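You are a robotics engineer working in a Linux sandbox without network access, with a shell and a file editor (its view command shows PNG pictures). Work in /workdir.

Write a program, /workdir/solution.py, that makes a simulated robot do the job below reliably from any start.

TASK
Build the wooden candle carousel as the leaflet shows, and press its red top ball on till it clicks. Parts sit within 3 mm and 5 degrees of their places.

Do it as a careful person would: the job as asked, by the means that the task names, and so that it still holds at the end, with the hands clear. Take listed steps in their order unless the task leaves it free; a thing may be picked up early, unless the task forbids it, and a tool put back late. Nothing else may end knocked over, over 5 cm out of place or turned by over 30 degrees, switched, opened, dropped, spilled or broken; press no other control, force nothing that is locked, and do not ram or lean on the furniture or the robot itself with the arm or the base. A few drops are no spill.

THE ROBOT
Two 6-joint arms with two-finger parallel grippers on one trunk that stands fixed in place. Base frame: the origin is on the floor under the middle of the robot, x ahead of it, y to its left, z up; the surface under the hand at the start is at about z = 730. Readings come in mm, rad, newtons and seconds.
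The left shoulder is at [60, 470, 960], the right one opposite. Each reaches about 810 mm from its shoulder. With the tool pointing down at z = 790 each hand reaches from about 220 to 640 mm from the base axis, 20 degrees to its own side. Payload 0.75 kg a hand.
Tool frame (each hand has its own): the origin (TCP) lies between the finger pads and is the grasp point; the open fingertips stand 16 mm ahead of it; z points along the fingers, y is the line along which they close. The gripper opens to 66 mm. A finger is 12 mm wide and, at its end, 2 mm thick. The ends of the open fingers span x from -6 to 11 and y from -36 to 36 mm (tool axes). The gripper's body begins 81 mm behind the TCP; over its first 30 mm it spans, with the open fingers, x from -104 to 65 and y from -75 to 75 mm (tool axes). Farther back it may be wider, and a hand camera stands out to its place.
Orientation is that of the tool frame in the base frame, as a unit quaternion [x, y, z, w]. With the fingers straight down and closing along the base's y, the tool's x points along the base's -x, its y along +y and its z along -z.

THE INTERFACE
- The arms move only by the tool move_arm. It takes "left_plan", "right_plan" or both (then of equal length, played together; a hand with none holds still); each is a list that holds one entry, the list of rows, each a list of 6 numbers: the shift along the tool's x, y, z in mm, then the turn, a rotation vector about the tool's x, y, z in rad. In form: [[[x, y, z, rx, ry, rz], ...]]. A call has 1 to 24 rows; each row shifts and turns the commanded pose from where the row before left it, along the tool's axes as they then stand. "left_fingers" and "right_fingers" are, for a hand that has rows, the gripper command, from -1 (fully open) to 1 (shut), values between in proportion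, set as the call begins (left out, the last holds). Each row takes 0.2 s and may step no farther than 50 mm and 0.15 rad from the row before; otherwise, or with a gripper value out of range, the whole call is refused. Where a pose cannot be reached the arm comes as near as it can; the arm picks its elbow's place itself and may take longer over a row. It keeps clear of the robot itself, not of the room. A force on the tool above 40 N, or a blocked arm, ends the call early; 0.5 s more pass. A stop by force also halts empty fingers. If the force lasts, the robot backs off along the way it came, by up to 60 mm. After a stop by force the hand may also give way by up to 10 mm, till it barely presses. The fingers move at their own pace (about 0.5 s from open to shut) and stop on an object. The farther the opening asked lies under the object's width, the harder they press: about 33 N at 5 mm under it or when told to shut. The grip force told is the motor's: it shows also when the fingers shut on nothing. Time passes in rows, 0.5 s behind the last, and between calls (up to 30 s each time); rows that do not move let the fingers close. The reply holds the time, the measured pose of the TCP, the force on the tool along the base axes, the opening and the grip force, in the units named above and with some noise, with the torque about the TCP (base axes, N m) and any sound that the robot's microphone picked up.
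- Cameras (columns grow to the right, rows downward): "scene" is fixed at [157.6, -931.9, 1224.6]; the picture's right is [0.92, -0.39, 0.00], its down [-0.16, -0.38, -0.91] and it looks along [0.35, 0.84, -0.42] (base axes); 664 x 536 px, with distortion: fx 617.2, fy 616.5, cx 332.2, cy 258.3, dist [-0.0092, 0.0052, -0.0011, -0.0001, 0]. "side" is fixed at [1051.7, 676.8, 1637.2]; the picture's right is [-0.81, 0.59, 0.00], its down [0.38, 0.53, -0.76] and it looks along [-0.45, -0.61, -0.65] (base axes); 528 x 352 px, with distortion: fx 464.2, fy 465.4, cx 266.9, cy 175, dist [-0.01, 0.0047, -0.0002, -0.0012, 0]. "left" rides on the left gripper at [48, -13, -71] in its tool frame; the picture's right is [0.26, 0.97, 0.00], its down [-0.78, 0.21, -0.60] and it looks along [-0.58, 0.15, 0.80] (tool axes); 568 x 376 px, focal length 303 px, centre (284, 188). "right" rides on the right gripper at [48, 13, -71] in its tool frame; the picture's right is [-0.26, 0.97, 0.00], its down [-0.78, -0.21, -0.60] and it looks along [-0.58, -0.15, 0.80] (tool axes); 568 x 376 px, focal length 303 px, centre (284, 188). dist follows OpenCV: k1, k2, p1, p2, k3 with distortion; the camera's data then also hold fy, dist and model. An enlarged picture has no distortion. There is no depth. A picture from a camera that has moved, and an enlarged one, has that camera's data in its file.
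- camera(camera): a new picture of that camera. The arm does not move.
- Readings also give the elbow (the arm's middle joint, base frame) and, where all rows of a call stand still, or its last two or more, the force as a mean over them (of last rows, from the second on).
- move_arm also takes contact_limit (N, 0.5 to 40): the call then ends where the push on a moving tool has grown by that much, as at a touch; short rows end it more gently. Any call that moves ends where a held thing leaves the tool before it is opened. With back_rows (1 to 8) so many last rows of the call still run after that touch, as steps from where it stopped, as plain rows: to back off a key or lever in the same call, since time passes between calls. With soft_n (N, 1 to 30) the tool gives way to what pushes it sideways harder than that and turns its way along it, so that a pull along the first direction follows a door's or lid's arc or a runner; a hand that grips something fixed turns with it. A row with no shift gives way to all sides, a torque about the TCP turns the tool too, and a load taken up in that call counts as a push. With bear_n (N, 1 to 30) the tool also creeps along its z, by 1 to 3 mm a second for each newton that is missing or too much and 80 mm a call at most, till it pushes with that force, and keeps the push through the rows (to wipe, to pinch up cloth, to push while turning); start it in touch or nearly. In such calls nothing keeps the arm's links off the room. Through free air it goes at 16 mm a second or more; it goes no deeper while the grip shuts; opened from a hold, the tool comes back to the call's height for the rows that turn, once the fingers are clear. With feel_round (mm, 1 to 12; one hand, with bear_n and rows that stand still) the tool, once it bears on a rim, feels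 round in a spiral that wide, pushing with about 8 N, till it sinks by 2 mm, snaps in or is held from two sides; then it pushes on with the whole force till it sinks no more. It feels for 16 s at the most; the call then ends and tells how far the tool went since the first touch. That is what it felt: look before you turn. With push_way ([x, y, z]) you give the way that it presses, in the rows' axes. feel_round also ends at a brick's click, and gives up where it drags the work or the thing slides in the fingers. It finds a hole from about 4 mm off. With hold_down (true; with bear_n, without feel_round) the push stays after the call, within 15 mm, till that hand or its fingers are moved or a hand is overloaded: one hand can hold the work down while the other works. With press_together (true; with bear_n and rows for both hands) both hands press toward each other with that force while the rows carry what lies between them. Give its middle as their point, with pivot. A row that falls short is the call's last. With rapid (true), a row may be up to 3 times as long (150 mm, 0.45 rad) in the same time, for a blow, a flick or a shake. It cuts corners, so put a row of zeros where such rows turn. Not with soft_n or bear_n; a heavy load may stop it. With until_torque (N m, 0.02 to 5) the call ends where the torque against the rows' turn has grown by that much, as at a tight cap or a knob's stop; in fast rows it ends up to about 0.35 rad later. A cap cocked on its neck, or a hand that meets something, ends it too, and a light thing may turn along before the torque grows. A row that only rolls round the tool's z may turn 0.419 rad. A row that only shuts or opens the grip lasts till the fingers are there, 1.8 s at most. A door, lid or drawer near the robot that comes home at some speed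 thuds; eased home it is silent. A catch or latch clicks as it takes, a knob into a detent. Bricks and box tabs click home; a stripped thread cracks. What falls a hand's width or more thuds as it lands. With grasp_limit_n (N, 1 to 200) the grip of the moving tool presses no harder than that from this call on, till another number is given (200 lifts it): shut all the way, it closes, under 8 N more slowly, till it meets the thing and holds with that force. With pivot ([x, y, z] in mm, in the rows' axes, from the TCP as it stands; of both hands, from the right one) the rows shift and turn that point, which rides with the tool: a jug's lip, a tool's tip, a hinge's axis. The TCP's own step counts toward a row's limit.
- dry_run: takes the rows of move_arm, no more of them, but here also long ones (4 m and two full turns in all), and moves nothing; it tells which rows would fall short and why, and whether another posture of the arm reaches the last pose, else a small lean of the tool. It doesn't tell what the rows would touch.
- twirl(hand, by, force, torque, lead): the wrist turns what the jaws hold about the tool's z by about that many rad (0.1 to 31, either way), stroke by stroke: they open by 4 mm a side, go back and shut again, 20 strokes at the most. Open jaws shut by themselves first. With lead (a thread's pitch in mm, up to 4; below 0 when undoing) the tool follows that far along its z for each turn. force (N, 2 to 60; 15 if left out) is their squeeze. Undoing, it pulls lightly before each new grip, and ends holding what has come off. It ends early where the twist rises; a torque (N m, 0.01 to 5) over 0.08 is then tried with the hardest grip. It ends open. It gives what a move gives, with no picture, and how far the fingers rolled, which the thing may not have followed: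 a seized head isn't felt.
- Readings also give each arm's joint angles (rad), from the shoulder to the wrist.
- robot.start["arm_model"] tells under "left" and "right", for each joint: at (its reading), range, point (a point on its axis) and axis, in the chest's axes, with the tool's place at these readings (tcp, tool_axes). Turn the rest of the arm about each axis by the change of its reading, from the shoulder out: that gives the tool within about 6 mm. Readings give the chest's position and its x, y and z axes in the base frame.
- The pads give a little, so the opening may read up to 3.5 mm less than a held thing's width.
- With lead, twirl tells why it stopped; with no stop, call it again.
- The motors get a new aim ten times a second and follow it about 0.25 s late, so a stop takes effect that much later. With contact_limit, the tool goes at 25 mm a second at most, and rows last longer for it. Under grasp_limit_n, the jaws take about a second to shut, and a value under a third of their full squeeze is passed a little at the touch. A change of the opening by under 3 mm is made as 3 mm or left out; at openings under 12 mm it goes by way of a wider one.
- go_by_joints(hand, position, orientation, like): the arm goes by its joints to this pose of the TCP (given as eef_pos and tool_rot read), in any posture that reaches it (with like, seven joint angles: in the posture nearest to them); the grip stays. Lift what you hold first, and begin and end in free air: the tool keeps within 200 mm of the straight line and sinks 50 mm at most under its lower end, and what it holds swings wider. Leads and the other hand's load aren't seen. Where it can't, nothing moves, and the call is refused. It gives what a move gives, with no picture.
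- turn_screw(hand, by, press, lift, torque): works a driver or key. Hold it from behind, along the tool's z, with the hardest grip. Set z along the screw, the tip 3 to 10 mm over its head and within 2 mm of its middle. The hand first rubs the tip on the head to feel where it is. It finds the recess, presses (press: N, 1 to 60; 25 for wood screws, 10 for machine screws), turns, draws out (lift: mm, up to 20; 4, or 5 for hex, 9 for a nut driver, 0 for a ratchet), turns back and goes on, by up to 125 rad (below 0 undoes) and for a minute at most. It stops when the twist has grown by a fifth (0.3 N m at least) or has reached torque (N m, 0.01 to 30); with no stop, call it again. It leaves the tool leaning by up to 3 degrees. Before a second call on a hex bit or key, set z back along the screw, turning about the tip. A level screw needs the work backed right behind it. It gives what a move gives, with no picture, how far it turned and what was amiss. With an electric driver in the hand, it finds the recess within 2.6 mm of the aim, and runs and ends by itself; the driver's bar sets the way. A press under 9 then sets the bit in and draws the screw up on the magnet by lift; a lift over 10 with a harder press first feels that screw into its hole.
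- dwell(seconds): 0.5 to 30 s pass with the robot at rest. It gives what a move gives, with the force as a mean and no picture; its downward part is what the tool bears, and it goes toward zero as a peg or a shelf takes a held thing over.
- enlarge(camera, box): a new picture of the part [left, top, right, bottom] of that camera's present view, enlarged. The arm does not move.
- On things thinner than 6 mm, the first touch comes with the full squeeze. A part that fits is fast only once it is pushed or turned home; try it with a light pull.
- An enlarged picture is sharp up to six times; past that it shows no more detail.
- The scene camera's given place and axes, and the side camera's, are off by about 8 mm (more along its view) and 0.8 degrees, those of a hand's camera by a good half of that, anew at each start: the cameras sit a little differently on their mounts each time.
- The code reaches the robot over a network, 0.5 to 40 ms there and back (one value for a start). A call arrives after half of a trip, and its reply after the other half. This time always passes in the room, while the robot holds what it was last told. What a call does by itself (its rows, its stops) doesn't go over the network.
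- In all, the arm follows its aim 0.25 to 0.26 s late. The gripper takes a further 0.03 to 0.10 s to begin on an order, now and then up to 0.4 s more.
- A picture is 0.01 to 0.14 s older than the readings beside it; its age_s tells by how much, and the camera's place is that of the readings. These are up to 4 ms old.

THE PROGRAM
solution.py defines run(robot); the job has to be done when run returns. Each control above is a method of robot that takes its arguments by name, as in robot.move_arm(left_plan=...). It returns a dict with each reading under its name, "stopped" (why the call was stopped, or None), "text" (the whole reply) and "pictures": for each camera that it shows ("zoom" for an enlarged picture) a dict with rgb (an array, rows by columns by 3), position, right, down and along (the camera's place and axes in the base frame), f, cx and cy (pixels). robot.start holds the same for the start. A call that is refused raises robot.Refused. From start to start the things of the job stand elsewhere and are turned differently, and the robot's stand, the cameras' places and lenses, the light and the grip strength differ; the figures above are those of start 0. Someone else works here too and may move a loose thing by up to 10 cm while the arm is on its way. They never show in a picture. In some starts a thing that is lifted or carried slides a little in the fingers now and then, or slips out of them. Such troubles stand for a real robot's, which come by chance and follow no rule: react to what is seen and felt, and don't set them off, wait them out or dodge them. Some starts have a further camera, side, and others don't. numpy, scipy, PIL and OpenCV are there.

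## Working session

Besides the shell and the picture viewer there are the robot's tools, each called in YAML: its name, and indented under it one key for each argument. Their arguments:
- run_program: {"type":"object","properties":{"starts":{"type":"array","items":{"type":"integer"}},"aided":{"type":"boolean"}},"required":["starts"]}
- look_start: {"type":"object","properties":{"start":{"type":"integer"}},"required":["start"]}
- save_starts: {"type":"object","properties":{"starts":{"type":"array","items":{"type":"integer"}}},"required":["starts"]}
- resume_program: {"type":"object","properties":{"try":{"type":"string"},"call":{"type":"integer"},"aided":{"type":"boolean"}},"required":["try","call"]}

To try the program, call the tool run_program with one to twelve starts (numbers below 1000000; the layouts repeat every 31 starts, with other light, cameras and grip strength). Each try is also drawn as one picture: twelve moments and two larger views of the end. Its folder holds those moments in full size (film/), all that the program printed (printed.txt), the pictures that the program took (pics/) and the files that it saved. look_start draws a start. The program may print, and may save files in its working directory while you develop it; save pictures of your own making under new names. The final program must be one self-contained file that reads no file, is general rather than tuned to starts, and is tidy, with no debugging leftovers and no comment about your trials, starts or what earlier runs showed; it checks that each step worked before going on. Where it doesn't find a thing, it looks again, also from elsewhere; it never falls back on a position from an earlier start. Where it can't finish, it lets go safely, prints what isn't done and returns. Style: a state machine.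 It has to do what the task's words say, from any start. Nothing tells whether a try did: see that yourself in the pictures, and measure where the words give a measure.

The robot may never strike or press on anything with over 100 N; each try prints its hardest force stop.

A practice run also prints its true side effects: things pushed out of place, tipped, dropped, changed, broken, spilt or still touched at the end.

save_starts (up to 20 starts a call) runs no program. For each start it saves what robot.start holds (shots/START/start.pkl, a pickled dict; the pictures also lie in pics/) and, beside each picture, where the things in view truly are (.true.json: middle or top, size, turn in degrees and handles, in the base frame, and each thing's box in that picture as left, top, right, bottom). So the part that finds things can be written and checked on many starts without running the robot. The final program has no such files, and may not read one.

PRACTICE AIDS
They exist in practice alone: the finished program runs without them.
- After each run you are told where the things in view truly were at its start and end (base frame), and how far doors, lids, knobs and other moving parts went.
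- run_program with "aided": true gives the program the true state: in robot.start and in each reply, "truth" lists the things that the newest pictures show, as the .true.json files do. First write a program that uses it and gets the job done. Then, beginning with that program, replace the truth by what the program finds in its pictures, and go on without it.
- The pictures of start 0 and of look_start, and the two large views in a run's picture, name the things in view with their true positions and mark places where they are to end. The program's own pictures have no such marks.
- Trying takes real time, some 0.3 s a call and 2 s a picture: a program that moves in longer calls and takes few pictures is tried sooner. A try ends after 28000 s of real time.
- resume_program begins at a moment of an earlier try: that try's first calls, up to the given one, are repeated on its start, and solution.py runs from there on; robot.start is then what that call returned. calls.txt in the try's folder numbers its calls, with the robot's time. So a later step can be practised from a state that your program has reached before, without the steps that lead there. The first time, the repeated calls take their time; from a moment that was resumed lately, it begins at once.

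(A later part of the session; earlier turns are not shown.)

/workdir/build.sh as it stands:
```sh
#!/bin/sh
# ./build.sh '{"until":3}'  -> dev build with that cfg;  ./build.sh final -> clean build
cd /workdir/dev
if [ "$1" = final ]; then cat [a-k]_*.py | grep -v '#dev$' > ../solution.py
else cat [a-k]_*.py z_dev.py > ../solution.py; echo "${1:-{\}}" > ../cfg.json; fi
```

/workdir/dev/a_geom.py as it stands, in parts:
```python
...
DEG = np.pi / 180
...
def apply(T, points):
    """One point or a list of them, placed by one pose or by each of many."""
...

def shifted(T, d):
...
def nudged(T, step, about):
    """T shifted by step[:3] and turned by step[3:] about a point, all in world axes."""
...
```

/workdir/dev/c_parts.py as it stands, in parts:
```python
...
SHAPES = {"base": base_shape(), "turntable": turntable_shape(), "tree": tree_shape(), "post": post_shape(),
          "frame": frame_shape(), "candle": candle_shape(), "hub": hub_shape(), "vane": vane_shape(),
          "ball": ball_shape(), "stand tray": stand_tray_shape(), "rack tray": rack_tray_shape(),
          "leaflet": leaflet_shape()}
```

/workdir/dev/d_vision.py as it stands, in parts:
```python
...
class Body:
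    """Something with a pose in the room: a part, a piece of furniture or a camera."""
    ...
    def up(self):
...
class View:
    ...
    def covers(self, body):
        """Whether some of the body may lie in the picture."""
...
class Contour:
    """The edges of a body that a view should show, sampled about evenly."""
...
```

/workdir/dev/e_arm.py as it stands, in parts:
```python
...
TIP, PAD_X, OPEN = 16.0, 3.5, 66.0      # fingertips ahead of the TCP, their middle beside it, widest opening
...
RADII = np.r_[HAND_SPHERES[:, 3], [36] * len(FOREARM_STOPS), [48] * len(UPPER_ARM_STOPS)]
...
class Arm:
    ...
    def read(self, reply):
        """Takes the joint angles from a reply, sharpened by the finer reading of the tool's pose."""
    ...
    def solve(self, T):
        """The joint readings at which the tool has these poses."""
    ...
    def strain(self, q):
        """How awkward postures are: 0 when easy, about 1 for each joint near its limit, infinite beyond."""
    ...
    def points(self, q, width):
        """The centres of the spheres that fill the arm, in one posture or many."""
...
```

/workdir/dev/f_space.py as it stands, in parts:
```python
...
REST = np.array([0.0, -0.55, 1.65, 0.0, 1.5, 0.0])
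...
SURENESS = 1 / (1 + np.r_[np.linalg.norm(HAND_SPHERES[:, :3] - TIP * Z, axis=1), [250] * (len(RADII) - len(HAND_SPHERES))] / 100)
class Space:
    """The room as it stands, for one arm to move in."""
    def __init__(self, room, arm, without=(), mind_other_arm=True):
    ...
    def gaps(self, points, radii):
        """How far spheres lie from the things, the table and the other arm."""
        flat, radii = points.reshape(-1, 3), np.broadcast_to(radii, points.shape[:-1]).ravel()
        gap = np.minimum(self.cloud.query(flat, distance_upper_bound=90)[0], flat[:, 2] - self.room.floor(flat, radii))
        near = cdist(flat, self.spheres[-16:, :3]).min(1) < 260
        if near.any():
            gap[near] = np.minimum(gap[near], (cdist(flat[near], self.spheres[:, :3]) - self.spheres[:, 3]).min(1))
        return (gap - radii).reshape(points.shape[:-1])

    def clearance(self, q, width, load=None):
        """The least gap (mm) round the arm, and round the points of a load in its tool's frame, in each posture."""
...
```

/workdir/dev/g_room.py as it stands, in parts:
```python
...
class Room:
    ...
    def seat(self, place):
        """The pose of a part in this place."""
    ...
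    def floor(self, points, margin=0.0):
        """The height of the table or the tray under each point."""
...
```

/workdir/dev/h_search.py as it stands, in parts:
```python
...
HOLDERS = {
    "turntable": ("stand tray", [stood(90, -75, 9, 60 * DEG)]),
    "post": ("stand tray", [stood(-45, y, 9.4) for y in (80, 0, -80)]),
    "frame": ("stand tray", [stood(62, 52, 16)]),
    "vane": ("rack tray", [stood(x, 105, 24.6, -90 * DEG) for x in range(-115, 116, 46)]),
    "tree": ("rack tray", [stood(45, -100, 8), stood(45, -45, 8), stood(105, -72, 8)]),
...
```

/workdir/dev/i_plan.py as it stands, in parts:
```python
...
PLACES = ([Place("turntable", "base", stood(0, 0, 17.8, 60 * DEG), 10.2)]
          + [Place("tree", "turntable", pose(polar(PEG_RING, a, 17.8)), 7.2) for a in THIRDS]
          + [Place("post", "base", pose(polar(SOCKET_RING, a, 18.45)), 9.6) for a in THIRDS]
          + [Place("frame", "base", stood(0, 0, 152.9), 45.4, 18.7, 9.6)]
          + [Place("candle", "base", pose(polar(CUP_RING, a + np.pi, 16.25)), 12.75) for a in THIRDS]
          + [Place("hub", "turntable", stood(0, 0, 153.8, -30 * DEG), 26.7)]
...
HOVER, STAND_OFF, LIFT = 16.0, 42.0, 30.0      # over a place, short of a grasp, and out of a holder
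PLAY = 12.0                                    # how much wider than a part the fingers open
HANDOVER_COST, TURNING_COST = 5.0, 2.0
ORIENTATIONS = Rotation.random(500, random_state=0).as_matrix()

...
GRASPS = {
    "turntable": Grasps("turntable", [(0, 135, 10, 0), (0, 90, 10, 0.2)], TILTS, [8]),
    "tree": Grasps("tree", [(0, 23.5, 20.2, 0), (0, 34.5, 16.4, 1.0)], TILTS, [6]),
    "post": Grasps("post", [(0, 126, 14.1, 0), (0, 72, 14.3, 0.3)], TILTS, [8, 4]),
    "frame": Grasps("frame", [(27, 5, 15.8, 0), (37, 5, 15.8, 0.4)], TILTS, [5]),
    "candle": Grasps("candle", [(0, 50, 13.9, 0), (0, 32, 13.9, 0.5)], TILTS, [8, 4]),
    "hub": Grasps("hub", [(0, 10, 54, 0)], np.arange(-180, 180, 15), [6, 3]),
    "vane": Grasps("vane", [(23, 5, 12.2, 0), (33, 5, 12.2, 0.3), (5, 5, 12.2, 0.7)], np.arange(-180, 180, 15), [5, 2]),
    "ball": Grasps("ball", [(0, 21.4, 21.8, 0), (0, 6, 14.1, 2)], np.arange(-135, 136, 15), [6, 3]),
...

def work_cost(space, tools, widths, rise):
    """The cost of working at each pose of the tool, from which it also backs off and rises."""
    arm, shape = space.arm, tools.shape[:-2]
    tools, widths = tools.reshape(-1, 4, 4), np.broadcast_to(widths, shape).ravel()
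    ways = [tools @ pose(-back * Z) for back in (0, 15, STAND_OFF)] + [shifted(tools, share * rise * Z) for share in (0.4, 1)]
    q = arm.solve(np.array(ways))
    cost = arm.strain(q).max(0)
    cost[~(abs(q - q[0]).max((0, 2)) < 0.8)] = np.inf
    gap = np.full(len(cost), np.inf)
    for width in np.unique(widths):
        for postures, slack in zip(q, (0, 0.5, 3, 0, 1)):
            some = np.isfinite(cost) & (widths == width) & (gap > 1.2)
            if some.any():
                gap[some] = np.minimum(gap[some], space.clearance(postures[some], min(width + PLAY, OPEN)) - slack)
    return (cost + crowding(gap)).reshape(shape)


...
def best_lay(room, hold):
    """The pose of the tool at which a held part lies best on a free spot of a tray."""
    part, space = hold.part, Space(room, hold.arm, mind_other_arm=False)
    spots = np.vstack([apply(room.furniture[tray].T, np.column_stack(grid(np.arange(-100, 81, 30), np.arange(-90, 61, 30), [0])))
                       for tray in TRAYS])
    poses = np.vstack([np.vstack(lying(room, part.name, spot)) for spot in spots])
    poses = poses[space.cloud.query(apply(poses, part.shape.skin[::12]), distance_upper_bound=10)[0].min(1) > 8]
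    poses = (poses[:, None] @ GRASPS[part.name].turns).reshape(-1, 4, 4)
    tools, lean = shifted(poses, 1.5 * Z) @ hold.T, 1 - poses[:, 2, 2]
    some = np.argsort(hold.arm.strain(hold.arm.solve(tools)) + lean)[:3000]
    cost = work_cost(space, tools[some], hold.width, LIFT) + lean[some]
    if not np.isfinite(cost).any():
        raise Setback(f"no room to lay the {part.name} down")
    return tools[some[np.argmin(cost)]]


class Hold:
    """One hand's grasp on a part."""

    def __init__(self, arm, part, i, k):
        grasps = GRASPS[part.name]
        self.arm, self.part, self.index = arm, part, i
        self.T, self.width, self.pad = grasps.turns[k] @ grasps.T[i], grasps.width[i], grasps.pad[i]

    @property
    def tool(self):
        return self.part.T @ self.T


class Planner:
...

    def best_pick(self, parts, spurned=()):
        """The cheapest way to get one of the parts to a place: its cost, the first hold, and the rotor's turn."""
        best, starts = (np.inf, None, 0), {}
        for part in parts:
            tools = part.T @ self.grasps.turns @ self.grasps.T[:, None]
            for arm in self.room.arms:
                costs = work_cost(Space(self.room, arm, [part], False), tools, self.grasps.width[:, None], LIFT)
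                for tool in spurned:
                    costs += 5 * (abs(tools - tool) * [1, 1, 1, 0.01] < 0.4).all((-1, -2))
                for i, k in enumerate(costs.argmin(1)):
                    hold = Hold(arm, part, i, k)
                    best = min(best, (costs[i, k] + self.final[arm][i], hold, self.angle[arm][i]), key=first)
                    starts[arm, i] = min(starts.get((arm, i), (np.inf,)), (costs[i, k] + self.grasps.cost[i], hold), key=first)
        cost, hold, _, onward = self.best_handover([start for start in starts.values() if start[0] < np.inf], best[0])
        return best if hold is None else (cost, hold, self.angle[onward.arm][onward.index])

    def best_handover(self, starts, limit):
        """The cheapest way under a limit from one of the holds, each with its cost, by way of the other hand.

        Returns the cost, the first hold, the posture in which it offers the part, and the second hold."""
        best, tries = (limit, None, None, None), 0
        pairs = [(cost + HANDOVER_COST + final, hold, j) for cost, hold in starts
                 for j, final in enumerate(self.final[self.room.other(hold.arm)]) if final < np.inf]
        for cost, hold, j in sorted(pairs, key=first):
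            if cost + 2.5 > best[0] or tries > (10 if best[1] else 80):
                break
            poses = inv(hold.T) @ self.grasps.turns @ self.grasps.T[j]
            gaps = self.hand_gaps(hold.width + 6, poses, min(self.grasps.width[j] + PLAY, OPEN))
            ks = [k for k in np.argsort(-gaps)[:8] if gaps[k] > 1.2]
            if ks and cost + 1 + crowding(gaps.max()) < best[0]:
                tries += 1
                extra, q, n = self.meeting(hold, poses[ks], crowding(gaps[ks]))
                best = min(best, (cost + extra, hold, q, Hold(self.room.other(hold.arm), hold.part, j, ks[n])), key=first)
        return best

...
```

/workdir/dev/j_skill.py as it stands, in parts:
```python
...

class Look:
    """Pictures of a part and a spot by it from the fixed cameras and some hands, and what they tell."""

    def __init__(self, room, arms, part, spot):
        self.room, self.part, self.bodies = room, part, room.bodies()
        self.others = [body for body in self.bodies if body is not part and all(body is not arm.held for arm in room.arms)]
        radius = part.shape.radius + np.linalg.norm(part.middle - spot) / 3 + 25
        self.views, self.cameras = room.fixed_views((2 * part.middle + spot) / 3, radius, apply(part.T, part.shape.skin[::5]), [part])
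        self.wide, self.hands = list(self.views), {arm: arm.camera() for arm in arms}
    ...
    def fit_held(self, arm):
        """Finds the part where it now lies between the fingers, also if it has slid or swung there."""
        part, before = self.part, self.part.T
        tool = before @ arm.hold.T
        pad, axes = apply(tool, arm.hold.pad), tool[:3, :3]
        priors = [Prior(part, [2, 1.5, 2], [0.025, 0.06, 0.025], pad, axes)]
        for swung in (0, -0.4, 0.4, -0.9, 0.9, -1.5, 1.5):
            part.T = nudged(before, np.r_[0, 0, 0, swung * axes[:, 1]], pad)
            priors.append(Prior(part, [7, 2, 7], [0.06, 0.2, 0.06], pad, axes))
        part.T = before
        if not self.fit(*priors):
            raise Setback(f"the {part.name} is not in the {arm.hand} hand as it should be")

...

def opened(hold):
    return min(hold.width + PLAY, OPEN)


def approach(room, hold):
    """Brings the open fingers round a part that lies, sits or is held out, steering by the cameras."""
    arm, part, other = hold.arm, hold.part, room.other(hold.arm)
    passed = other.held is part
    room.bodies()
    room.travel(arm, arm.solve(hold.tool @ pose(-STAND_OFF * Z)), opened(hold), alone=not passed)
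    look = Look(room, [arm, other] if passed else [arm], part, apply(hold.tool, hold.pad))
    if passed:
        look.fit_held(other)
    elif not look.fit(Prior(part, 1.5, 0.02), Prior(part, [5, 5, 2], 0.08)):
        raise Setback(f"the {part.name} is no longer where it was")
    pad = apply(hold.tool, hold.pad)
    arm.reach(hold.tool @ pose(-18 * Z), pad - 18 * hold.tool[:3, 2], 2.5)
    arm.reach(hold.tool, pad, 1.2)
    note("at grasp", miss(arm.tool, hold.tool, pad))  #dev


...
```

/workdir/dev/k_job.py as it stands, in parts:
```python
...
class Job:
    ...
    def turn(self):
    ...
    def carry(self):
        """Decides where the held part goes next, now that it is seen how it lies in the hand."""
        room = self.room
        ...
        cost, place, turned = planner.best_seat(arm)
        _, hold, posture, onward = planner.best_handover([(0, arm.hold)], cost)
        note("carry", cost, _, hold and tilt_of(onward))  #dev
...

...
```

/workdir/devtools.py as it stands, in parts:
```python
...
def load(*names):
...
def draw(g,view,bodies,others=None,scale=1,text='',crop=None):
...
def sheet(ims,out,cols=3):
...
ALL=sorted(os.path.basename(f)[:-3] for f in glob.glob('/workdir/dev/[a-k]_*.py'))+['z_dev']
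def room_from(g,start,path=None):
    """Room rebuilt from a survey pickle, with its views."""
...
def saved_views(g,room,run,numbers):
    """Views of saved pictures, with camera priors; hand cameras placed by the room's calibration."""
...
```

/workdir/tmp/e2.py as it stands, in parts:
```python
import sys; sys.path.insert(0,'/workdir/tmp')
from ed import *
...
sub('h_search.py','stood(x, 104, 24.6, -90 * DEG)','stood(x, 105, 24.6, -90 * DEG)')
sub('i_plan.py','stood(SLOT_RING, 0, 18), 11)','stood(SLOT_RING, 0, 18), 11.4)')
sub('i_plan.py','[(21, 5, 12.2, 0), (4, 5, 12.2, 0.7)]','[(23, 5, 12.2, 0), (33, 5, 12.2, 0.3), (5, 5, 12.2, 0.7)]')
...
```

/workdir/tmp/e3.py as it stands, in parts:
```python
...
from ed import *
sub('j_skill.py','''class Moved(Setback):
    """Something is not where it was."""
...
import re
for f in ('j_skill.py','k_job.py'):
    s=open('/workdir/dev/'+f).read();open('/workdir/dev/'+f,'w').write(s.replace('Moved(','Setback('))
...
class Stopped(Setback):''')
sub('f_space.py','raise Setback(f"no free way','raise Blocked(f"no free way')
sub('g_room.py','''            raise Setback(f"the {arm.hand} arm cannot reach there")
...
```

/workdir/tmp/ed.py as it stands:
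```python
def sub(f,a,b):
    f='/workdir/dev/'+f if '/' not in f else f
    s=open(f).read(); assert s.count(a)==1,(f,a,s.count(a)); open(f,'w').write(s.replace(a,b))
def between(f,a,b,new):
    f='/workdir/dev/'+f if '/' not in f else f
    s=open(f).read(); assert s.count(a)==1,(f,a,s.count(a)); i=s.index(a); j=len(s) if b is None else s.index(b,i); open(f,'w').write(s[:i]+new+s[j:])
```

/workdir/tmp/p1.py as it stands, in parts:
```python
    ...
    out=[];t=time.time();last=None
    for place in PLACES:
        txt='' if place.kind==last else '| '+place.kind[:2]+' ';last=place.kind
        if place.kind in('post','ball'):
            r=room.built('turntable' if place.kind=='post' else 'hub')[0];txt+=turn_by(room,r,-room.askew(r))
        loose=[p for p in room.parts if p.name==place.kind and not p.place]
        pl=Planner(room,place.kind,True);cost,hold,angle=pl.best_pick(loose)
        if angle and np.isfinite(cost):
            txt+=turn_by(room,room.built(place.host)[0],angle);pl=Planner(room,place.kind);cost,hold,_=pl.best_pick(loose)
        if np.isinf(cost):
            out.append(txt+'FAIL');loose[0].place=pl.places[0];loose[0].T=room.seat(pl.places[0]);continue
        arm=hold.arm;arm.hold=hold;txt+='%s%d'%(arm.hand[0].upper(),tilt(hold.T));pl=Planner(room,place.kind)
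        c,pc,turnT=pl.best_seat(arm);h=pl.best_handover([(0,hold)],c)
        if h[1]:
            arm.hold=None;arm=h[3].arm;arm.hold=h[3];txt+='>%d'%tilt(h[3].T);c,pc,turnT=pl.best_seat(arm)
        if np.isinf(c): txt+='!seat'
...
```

```bash
cd /workdir; cat > tmp/p2.py <<'E'
from devtools import *
g=load(*ALL);globals().update(g)
def tilt(T): return int(round(np.arctan2(np.hypot(T[0,2],T[1,2]),-T[2,2])/DEG))*(1 if T[2,0]>0 else -1)
import glob,re
for s in sorted(int(re.findall(r'\d+',f)[0]) for f in glob.glob('tmp/layout*.pkl')):
    room,_=room_from(g,s);B=[Body(n,SHAPES[n],T) for n,T in pickle.load(open(f'tmp/layout{s}.pkl','rb'))]
    room.base=B[0];room.furniture={b.name:b for b in B[1:4]};room.parts=B[4:]
    for a in room.arms: a.q=REST.copy()
    print(s,room.base.p[:2].round())
    for p in list(room.parts):
        tray,hs=HOLDERS[p.name]
        if min(np.linalg.norm(apply(room.furniture[tray].T,h[:3,3])-p.p) for h in hs)<4: continue
        G=GRASPS[p.name];tools=p.T@G.turns@G.T[:,None];out=''
        for arm in room.arms:
            c=work_cost(Space(room,arm,[p],False),tools,G.width[:,None],LIFT).min(1)+G.cost
            out+=f' {arm.hand[0]}:n{np.isfinite(c).sum()} '+' '.join(f'{tilt(G.T[i])}({c[i]:.0f})' for i in np.argsort(c)[:3] if np.isfinite(c[i]))
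        print('   ',p.name,(p.p-[0,0,730]).round(),'x',p.T[:3,0].round(2),'up',p.up.round(2),out)
E
./py tmp/p2.py | sed 's/  */ /g; s/\[ /[/g; s/\. / /g; s/\.\]/]/g'
```

```text
0 [535 -139]
 vane [357 195 12] x [-0.1 -0.99 -0.1 ] up [0.18 -0.12 0.98] l:n12 0(3) 0(3) 15(4) r:n0 
 tree [661 252 0] x [1 0.06 0.01] up [-0.01 0 1 ] l:n14 30(1) -30(1) -45(1) r:n0 
 hub [387 28 8] x [0.91 0.42 0 ] up [0 -0 1] l:n58 0(1) 0(1) 0(1) r:n64 15(2) 15(2) 15(2)
2 [487 -168]
 tree [346 65 8] x [1 0.07 0 ] up [-0 0 1] l:n15 0(0) 15(0) -15(0) r:n14 -30(0) -15(0) 30(0)
 hub [329 -1 8] x [0.88 0.48 0 ] up [-0 -0.01 1 ] l:n48 0(1) 0(1) 0(1) r:n62 0(1) 0(1) 0(1)
 ball [298 125 11] x [0.07 -0.01 -1 ] up [0.43 0.9 0.02] l:n24 -90(4) 90(4) 105(4) r:n4 -120(5) 120(6) -120(6)
3 [495 -0]
 tree [315 162 -0] x [1 0.09 0 ] up [-0 0 1] l:n16 0(0) -15(0) 15(0) r:n10 -45(1) 45(1) -60(1)
 tree [627 177 7] x [0.44 0.23 -0.87] up [0.9 -0.02 0.45] l:n8 -90(1) -105(2) -90(3) r:n0 
5 [482 -10]
 turntable [664 -259 0] x [0.34 -0.94 -0 ] up [0 -0 1] l:n0 r:n105 -30(0) -30(0) -30(0)
 vane [602 379 11] x [-0.99 0.11 -0.11] up [-0.13 -0.22 0.97] l:n0 r:n0 
 tree [598 154 8] x [1 0.09 0 ] up [-0 0 1] l:n14 -15(0) -30(0) 30(0) r:n0 
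 tree [303 168 0] x [1 -0.04 0 ] up [0 0 1] l:n16 0(0) -15(0) 15(0) r:n9 -45(1) 45(1) -60(1)
7 [487 -102]
 turntable [670 -404 0] x [-0.73 0.69 -0 ] up [-0 -0 1] l:n0 r:n143 -30(0) -30(0) -30(0)
 vane [587 216 25] x [0.05 1 0 ] up [-0.08 0 1 ] l:n37 -15(1) 0(1) 15(1) r:n0 
 tree [305 61 -0] x [1 0.08 -0 ] up [0 0 1] l:n15 0(0) -15(0) 15(0) r:n16 -15(0) -30(1) 15(1)
 tree [305 195 0] x [1 0.09 0 ] up [-0 -0 1] l:n16 -15(0) 0(0) 15(1) r:n4 -45(3) -45(3) 45(4)
 ball [328 -2 11] x [0.05 -0.13 -0.99] up [0.98 0.18 0.02] l:n19 90(4) -90(4) 105(5) r:n19 -90(4) 90(4) -75(4)
8 [492 -4]
 tree [617 139 8] x [1 -0.02 0 ] up [-0 0 1] l:n13 -30(0) 30(1) -45(1) r:n0 
 hub [318 194 7] x [0.49 0.86 0.14] up [-0.26 -0 0.97] l:n65 15(1) -15(1) 0(1) r:n6 -45(4) -45(5) 45(5)
 ball [448 407 10] x [-0.05 0.14 -0.99] up [-0.98 0.17 0.08] l:n33 90(2) 75(2) 105(3) r:n0 
9 [475 -123]
 turntable [583 -451 9] x [0.23 0.97 -0.08] up [0.47 -0.03 0.88] l:n0 r:n130 -45(0) -45(0) -45(0)
 tree [338 -13 -0] x [1 -0.05 0 ] up [-0 0.01 1 ] l:n16 0(0) -15(0) 15(0) r:n16 0(0) -15(0) 15(0)
11 [471 -3]
 turntable [657 -288 0] x [1 0.03 -0 ] up [0 -0 1] l:n0 r:n125 -30(0) -30(0) -30(0)
 vane [504 430 -4] x [0.85 -0.5 0.15] up [-0.02 0.27 0.96] l:n0 r:n0 
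 tree [602 150 8] x [0.99 -0.15 -0.01] up [0.01 -0.01 1 ] l:n14 -30(0) 30(0) -45(1) r:n0 
 tree [292 195 -0] x [1 0.07 -0 ] up [0 0 1] l:n16 0(0) 15(0) -15(0) r:n6 -45(2) -45(2) 45(3)
 tree [294 356 -0] x [1 0.1 -0 ] up [0 -0 1] l:n16 15(0) 0(0) 30(1) r:n0 
 hub [312 133 8] x [0.68 0.74 0 ] up [0 -0.01 1 ] l:n58 15(0) -15(1) 0(1) r:n30 -30(1) -30(1) -30(1)
 ball [340 205 19] x [-0.13 0.13 -0.98] up [0.68 0.74 0.01] l:n35 90(2) -90(2) 75(2) r:n0 
12 [439 -62]
 vane [547 256 25] x [0.12 0.99 0 ] up [-0.03 0 1 ] l:n61 0(1) 15(1) 0(1) r:n0 
 tree [562 74 8] x [1 -0.06 0 ] up [-0.01 -0 1 ] l:n14 -30(0) -15(0) 30(0) r:n0 
 tree [395 328 0] x [0.98 -0.18 -0 ] up [-0 -0.01 1 ] l:n16 -15(0) 30(1) 0(1) r:n0 
 hub [293 64 8] x [0.82 0.57 0 ] up [-0 -0 1] l:n54 0(0) 15(0) -15(1) r:n56 -15(0) -30(1) -15(1)
14 [478 -6]
 turntable [660 -264 0] x [-0.09 1 -0 ] up [-0 0 1] l:n0 r:n113 -30(0) -30(0) -30(0)
 vane [292 178 12] x [0.03 -0.99 -0.13] up [0.34 -0.12 0.93] l:n10 15(4) -30(5) -15(5) r:n0 
 tree [609 104 -0] x [0.97 -0.23 0.01] up [-0.01 0 1 ] l:n10 -30(0) -45(1) 30(1) r:n0 
 tree [419 387 -0] x [1 0.01 -0 ] up [0 0.01 1 ] l:n16 30(1) 15(1) -30(1) r:n0 
 tree [466 387 -0] x [1 -0.07 -0 ] up [0 0 1] l:n16 15(1) 30(1) -30(1) r:n0 
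15 [481 -82]
 turntable [610 -404 8] x [-0.21 0.98 0 ] up [-0 -0 1] l:n0 r:n145 -15(0) -15(0) -15(0)
 vane [330 152 19] x [-0.32 0.92 -0.23] up [-0.5 0.04 0.87] l:n65 15(1) 30(1) 0(1) r:n26 45(1) -30(1) 30(1)
 hub [316 67 6] x [0.81 0.55 0.19] up [-0.23 -0 0.97] l:n62 15(1) -15(1) 0(1) r:n57 0(1) -15(1) 0(1)
17 [529 -2]
 vane [684 342 11] x [-0.04 -1 0.03] up [-0.08 -0.03 -1 ] l:n0 r:n0 
 hub [361 123 8] x [0.98 -0.01 0.2 ] up [-0.2 -0.2 0.96] l:n66 -15(1) 0(1) 15(1) r:n35 -15(1) 15(1) -15(1)
18 [496 1]
 turntable [632 -332 1] x [0.76 -0.65 0 ] up [0 0 1] l:n0 r:n149 -15(0) -15(0) -15(0)
 tree [317 116 0] x [1 0.09 -0 ] up [0 -0.01 1 ] l:n16 0(0) 15(0) -15(0) r:n14 -30(0) 30(1) -45(1)
 hub [314 180 6] x [0.97 0.1 0.21] up [-0.21 0 0.98] l:n62 30(1) -15(1) 15(1) r:n5 45(4) -45(4) 45(4)
 ball [346 42 11] x [-0.01 0.02 -1 ] up [-0.85 0.52 0.02] l:n33 75(2) 90(2) 90(2) r:n30 -90(3) 90(3) 90(3)
19 [558 -94]
 vane [511 322 10] x [0.97 -0.22 -0.08] up [0.21 0.64 0.74] l:n9 0(4) 0(4) 15(4) r:n0 
 vane [444 318 11] x [-0.98 -0.22 -0.03] up [0.03 0 -1 ] l:n21 -180(5) -180(5) -180(6) r:n0 
 tree [396 213 8] x [1 -0.06 -0 ] up [0 0 1] l:n17 0(0) 15(0) -15(0) r:n0 
 hub [404 74 8] x [0.9 0.44 -0 ] up [0 -0 1] l:n62 0(1) 0(1) 0(1) r:n51 30(2) -30(2) -30(2)
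```

```bash
cd /workdir; cat > tmp/e4.py <<'E'
import sys; sys.path.insert(0,'/workdir/tmp')
from ed import *
sub('i_plan.py','[(23, 5, 12.2, 0), (33, 5, 12.2, 0.3), (5, 5, 12.2, 0.7)], np.arange(-180, 180, 15), [5, 2])','[(25, 4.7, 12.2, 0), (15, 4.7, 12.2, 0), (35, 4.7, 12.2, 0.4), (5, 4.7, 12.2, 0.7)],\n                   np.arange(-180, 180, 15), [4.7, 1])')
sub('i_plan.py','def work_cost(space, tools, widths, rise):','def work_cost(space, tools, widths, rise, play=PLAY):')
sub('i_plan.py','space.clearance(postures[some], min(width + PLAY, OPEN))','space.clearance(postures[some], min(width + play, OPEN))')
between('i_plan.py','    def __init__(self, arm, part, i, k):','    @property\n    def tool','''    def __init__(self, arm, part, i, k, skew=np.eye(4), play=PLAY):
        grasps = GRASPS[part.name]
        self.arm, self.part, self.index = arm, part, i
        self.T, self.width, self.pad = skew @ grasps.turns[k] @ grasps.T[i], grasps.width[i], grasps.pad[i]
        self.opened = min(self.width + play, OPEN)

''')
between('i_plan.py','    def best_pick(self','    def best_handover(','''    def picks(self, arm, part, spurned):
        """For each grasp, the cost of taking a part by it, and the hold. Where room is short, the fingers
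        open less, and come at a vane from one side."""
        grasps, space, best = self.grasps, Space(self.room, arm, [part], False), {}
        for extra, play, lean in MAKESHIFTS[:2 if self.kind != "vane" else None]:
            if sum(cost < 3 + extra for cost, _ in best.values()) >= 12:
                break
            skew = nudged(np.eye(4), np.r_[0, 0, 0, lean * DEG * X], 4.7 * Z)
            tools = part.T @ skew @ grasps.turns @ grasps.T[:, None]
            costs = extra + work_cost(Space(self.room, arm, [], False) if lean else space, tools, grasps.width[:, None], LIFT, play)
            for tool in spurned:
                costs += 3 * (abs(tools - tool) * [1, 1, 1, 0.04] < 0.3).all((-1, -2))
            for i, k in enumerate(costs.argmin(1)):
                if costs[i, k] < best.get(i, (np.inf,))[0]:
                    best[i] = costs[i, k], Hold(arm, part, i, k, skew, play)
        return best.values()

    def best_pick(self, parts, spurned=()):
        """The cheapest way to get one of the parts to a place: its cost, the first hold, and the rotor's turn."""
        best, starts = (np.inf, None, 0), {}
        for part in parts:
            for arm in self.room.arms:
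                for cost, hold in self.picks(arm, part, spurned):
                    i = hold.index
                    best = min(best, (cost + self.final[arm][i], hold, self.angle[arm][i]), (cost + DETOUR_COST, hold, 0), key=first)
                    starts[arm, i] = min(starts.get((arm, i), (np.inf,)), (cost + self.grasps.cost[i], hold), key=first)
        cost, hold, _, onward = self.best_handover(starts.values(), best[0])
        return best if hold is None else (cost, hold, self.angle[onward.arm][onward.index])

''')
sub('i_plan.py','HANDOVER_COST, TURNING_COST = 5.0, 2.0\n','''HANDOVER_COST, TURNING_COST, DETOUR_COST = 5.0, 2.0, 25.0
MAKESHIFTS = [(0, PLAY, 0), (1.5, 7, 0), (2, 11, -14), (2, 11, 14), (4, 12, -28), (4, 12, 28)]     # cost, play, lean
''')
sub('i_plan.py','''    poses = poses[space.cloud.query(apply(poses, part.shape.skin[::12]), distance_upper_bound=10)[0].min(1) > 8]
    poses = (poses[:, None] @ GRASPS[part.name].turns).reshape(-1, 4, 4)
    tools, lean = shifted(poses, 1.5 * Z) @ hold.T, 1 - poses[:, 2, 2]
    some = np.argsort(hold.arm.strain(hold.arm.solve(tools)) + lean)[:3000]
    cost = work_cost(space, tools[some], hold.width, LIFT) + lean[some]
''','''    gap, turns = space.cloud.query(apply(poses, part.shape.skin[::12]))[0].min(1), GRASPS[part.name].turns
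    tools = (shifted(poses[gap > 6], 1.5 * Z)[:, None] @ turns @ hold.T).reshape(-1, 4, 4)
    awkward = np.repeat((30 / gap + 2 * (1 - poses[:, 2, 2]))[gap > 6], len(turns))
    some = np.argsort(hold.arm.strain(hold.arm.solve(tools)) + awkward)[:3000]
    cost = work_cost(space, tools[some], hold.width, LIFT) + awkward[some]
''')
sub('f_space.py','flat[:, 2] - self.room.floor(flat, radii))','flat[:, 2] + 1 - self.room.floor(flat, radii))')
between('j_skill.py','def opened(hold):','def approach(','')
s=open('/workdir/dev/j_skill.py').read();open('/workdir/dev/j_skill.py','w').write(s.replace('opened(hold)','hold.opened'))
sub('j_skill.py','''        for swung in (0, -0.4, 0.4, -0.9, 0.9, -1.5, 1.5):
            part.T = nudged(before, np.r_[0, 0, 0, swung * axes[:, 1]], pad)
''','''        for swung, rolled in [(0, 0)] + [(side * a, side * b) for a, b in SWINGS for side in (-1, 1)]:
            part.T = nudged(before, np.r_[0, 0, 0, swung * axes[:, 1] + rolled * before[:3, 0]], pad)
''')
sub('j_skill.py','''class Look:''','''SWINGS = [(0, 0.25), (0.4, 0), (0, 0.5), (0.9, 0), (1.5, 0)]       # of a held part: between the pads, and about its own x


class Look:''')
sub('k_job.py','''        if np.isinf(cost):
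            return "put_aside"''','''        if cost > DETOUR_COST:
            return "put_aside"''')
sub('k_job.py','planner.best_handover([(0, arm.hold)], cost)','planner.best_handover([(0, arm.hold)], min(cost, DETOUR_COST))')
E
./py tmp/e4.py; cat > tmp/fixlayout.py <<'E'
import pickle,glob,numpy as np
for f in glob.glob('/workdir/tmp/layout*.pkl'):
    L=pickle.load(open(f,'rb'))
    for n,T in L:
        if n=='vane': T[:3,3]-=1.25*T[:3,0]
    pickle.dump(L,open(f,'wb'))
E
./py tmp/fixlayout.py; cat > tmp/p3.py <<'E'
# vanes only; the displaced vane last
exec(open('tmp/p1.py').read().replace("    for place in PLACES:\n","    for place in PLACES:\n        if place.kind!='vane':\n            p=[p for p in room.parts if p.name==place.kind and not p.place][0]\n            if place.kind!='ball': p.place=place;p.T=room.seat(place)\n            continue\n").replace("txt+='%s%d'%(arm.hand[0].upper(),tilt(hold.T))","txt+='%s%d/%d'%(arm.hand[0].upper(),tilt(hold.T),apply(hold.T,hold.pad)[0])+('s%d'%(np.arcsin(abs(hold.T[2,1]))/DEG) if abs(hold.T[2,1])>.01 else '')+('n' if hold.opened<20 else '')").replace("txt+='>%d'%tilt(h[3].T)","txt+='>%d/%d'%(tilt(h[3].T),apply(h[3].T,h[3].pad)[0])"))
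E
(./py tmp/p3.py 0,17,14 & ./py tmp/p3.py 5,11,19; wait) 2>&1
```

```text
5 [482. -10.] 50s | va L-30/25(1) L-30/25(1) L-45/35(2) L-45/35(3) @L60L30/25(1) @L-60@L-60L-20/25s14(5)
0 [ 535. -139.] 76s | va R33/24s13(6) L15/5>-60/25(11) L30/15>-45/35(12) @R60L15/5>-60/25(11) @R60L15/5>-60/25(11) @R60L20/14s13>-60/25(23)
11 [471.  -3.] 50s | va L-30/25(1) L-30/25(1) L-45/35(2) L-45/35(3) @L-60L-30/25(1) @L100@L20L15/35(5)
17 [529.  -2.] 32s | va L-30/25(1) L-45/25(1) L-45/25(2) @L-60L-30/25(1) @R-60L-30/25(1) FAIL
14 [478.  -6.] 49s | va L-30/25(1) L-30/25(1) L-45/35(2) L-45/35(3) @L-60L-15/25(1) @L-60R-33/14s14(6)
19 [558. -94.] 73s | va L15/5>-60/25(10) L15/5>-60/25(11) L30/15>-45/35(12) L-165/5>-30/25(12) @R60L15/5>-60/25(11) @R-120L30/15>-45/35(13)
```

```bash
cd /workdir; cat > tmp/p4.py <<'E'
from devtools import *
g=load(*ALL);globals().update(g)
def tilt(T): return int(round(np.arctan2(np.hypot(T[0,2],T[1,2]),-T[2,2])/DEG))*(1 if T[2,0]>0 else -1)
s=17
room,views=room_from(g,s);B=[Body(n,SHAPES[n],T) for n,T in pickle.load(open(f'tmp/layout{s}.pkl','rb'))]
room.base=B[0];room.furniture={b.name:b for b in B[1:4]};room.parts=B[4:]
p=max([p for p in room.parts if p.name=='vane'],key=lambda p:p.p[0]);arm=room.arms[0];G=GRASPS['vane']
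print(room.furniture['leaflet'].p,arm.errors[6:9])
v=sorted([v for v in views if v.covers(p)],key=lambda v:-Contour(v,p).span.sum())[:2]
sheet([draw(g,x,[p,room.furniture['leaflet']],B,1.4) for x in v],'tmp/a.png',2)
room.parts=[p]
sp=Space(room,arm,[],False)
for lean in (0,-14,14,-28,28):
    skew = nudged(np.eye(4), np.r_[0, 0, 0, lean * DEG * X], 4.7 * Z)
    T=p.T@skew@G.T;q=arm.solve(T);st=arm.strain(q);ok=np.flatnonzero(np.isfinite(st))
    if not len(ok): print(lean,'none');continue
    gp=sp.gaps(arm.points(q[ok],23),RADII)*SURENESS
    for j in np.argsort(-gp.min(1))[:3]: i=ok[j];print(lean,tilt(G.T[i]),apply(G.T[i],G.pad[i]).round(),'strain %.1f gap %.1f'%(st[i],gp[j].min()),arm.points(q[i],23)[gp[j].argmin()].round(),q[i])
E
./py tmp/p4.py
```

```text
[701.18 188.8  730.13] [-4.43 -2.72 -0.9 ]
0 none
-14 none
14 none
-28 none
28 -180 [35.  0.  5.] strain 0.2 gap -0.4 [665. 316. 739.] [-0.26  1.04  0.96  0.08  0.76 -1.81]
28 -180 [25.  0.  5.] strain 0.1 gap -0.6 [665. 324. 739.] [-0.25  1.03  0.98  0.06  0.74  1.35]
28 -180 [25.  0.  5.] strain 0.1 gap -0.6 [665. 326. 739.] [-0.24  1.04  0.97  0.07  0.75 -1.78]
```

View /workdir/tmp/a.png

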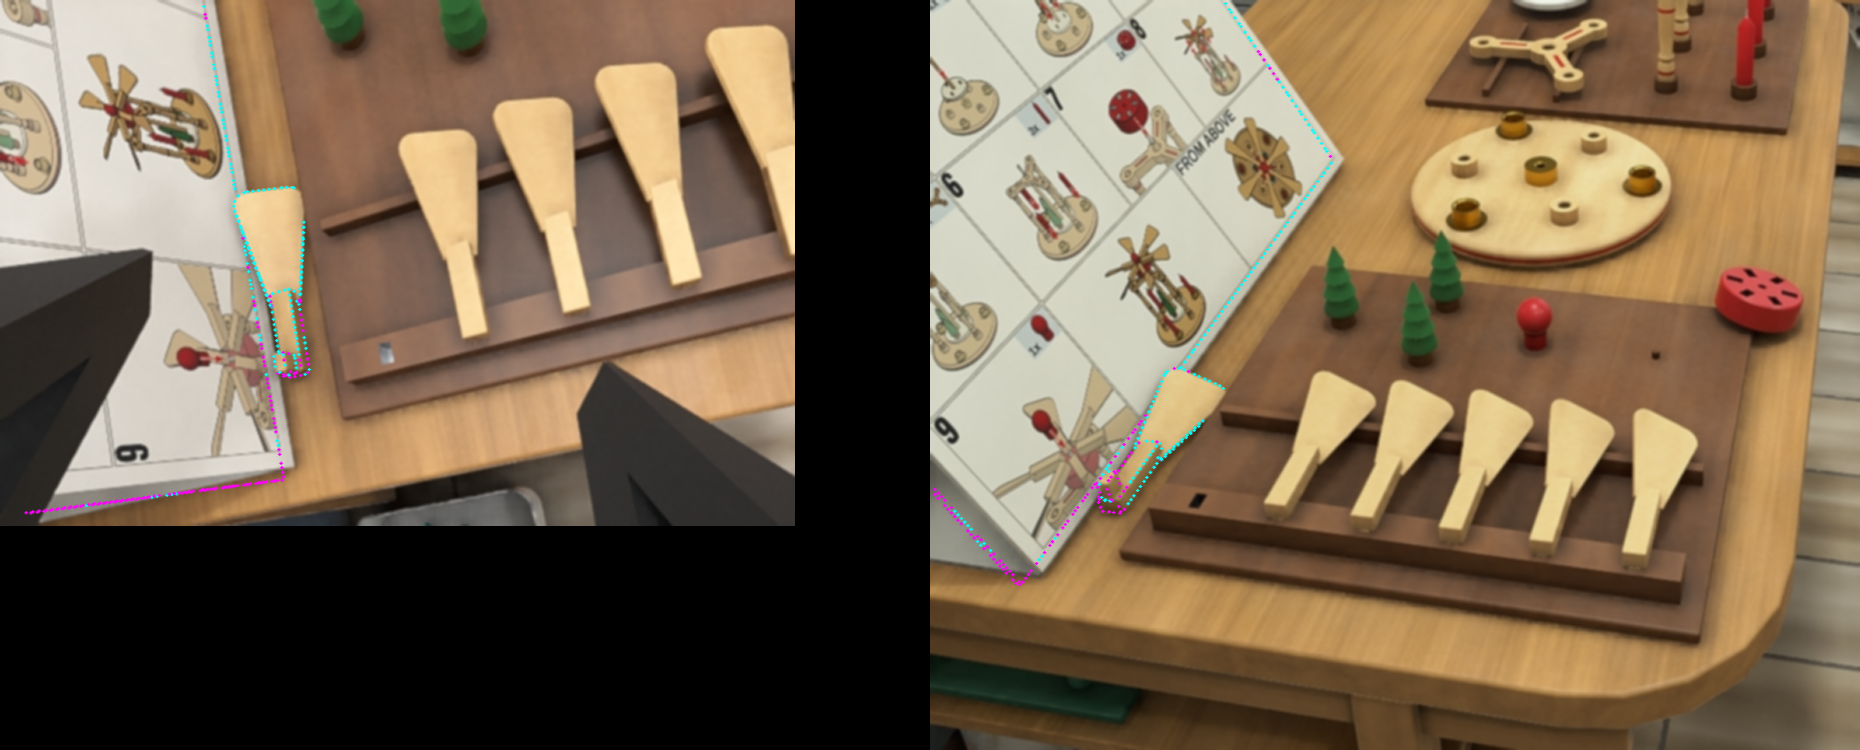

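```bash
cd /workdir; ./py - <<'E'
import sys; sys.path.insert(0,'/workdir/tmp')
from ed import *
between('i_plan.py','MAKESHIFTS = ','ORIENTATIONS =','''# Ways to take a part, each with its cost, the fingers' play, and the degrees by which they lean to one side.
MAKESHIFTS = [(0, PLAY, 0), (1.5, 7, 0)] + [(cost, play, side * lean) for cost, play, lean in [(2, 11, 14), (3.5, 8, 20), (5, 9, 27)]
                                            for side in (-1, 1)]
''')
E
(./py tmp/p3.py 17 & ./py tmp/p3.py 5; wait) 2>&1; ./build.sh '{}'; ./py -c "import solution"
```

```text
17 [529.  -2.] 41s | va L-30/25(1) L-45/25(1) L-45/25(2) @L-60L-30/25(1) @R-60L-30/25(1) L160/14s19>-45/35(19)
5 [482. -10.] 50s | va L-30/25(1) L-30/25(1) L-45/35(2) L-45/35(3) @L60L30/25(1) @L-60@L-60L-20/25s14(5)
```

```bash
cd /workdir && ./build.sh '{}' && wc -l solution.py dev/*
```

```text
  2422 solution.py
   164 dev/a_geom.py
   155 dev/b_shape.py
   124 dev/c_parts.py
   290 dev/d_vision.py
   301 dev/e_arm.py
    72 dev/f_space.py
   246 dev/g_room.py
   166 dev/h_search.py
   256 dev/i_plan.py
   308 dev/j_skill.py
   210 dev/k_job.py
    52 dev/shapes_param.py
    16 dev/t1.py
    10 dev/t2.py
    32 dev/t3.py
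    16 dev/t4.py
    14 dev/t5.py
    17 dev/t6.py
    38 dev/t7.py
    39 dev/t8.py
    26 dev/t9.py
    51 dev/xexp_lib.py
   130 dev/z_dev.py
  5155 total
```

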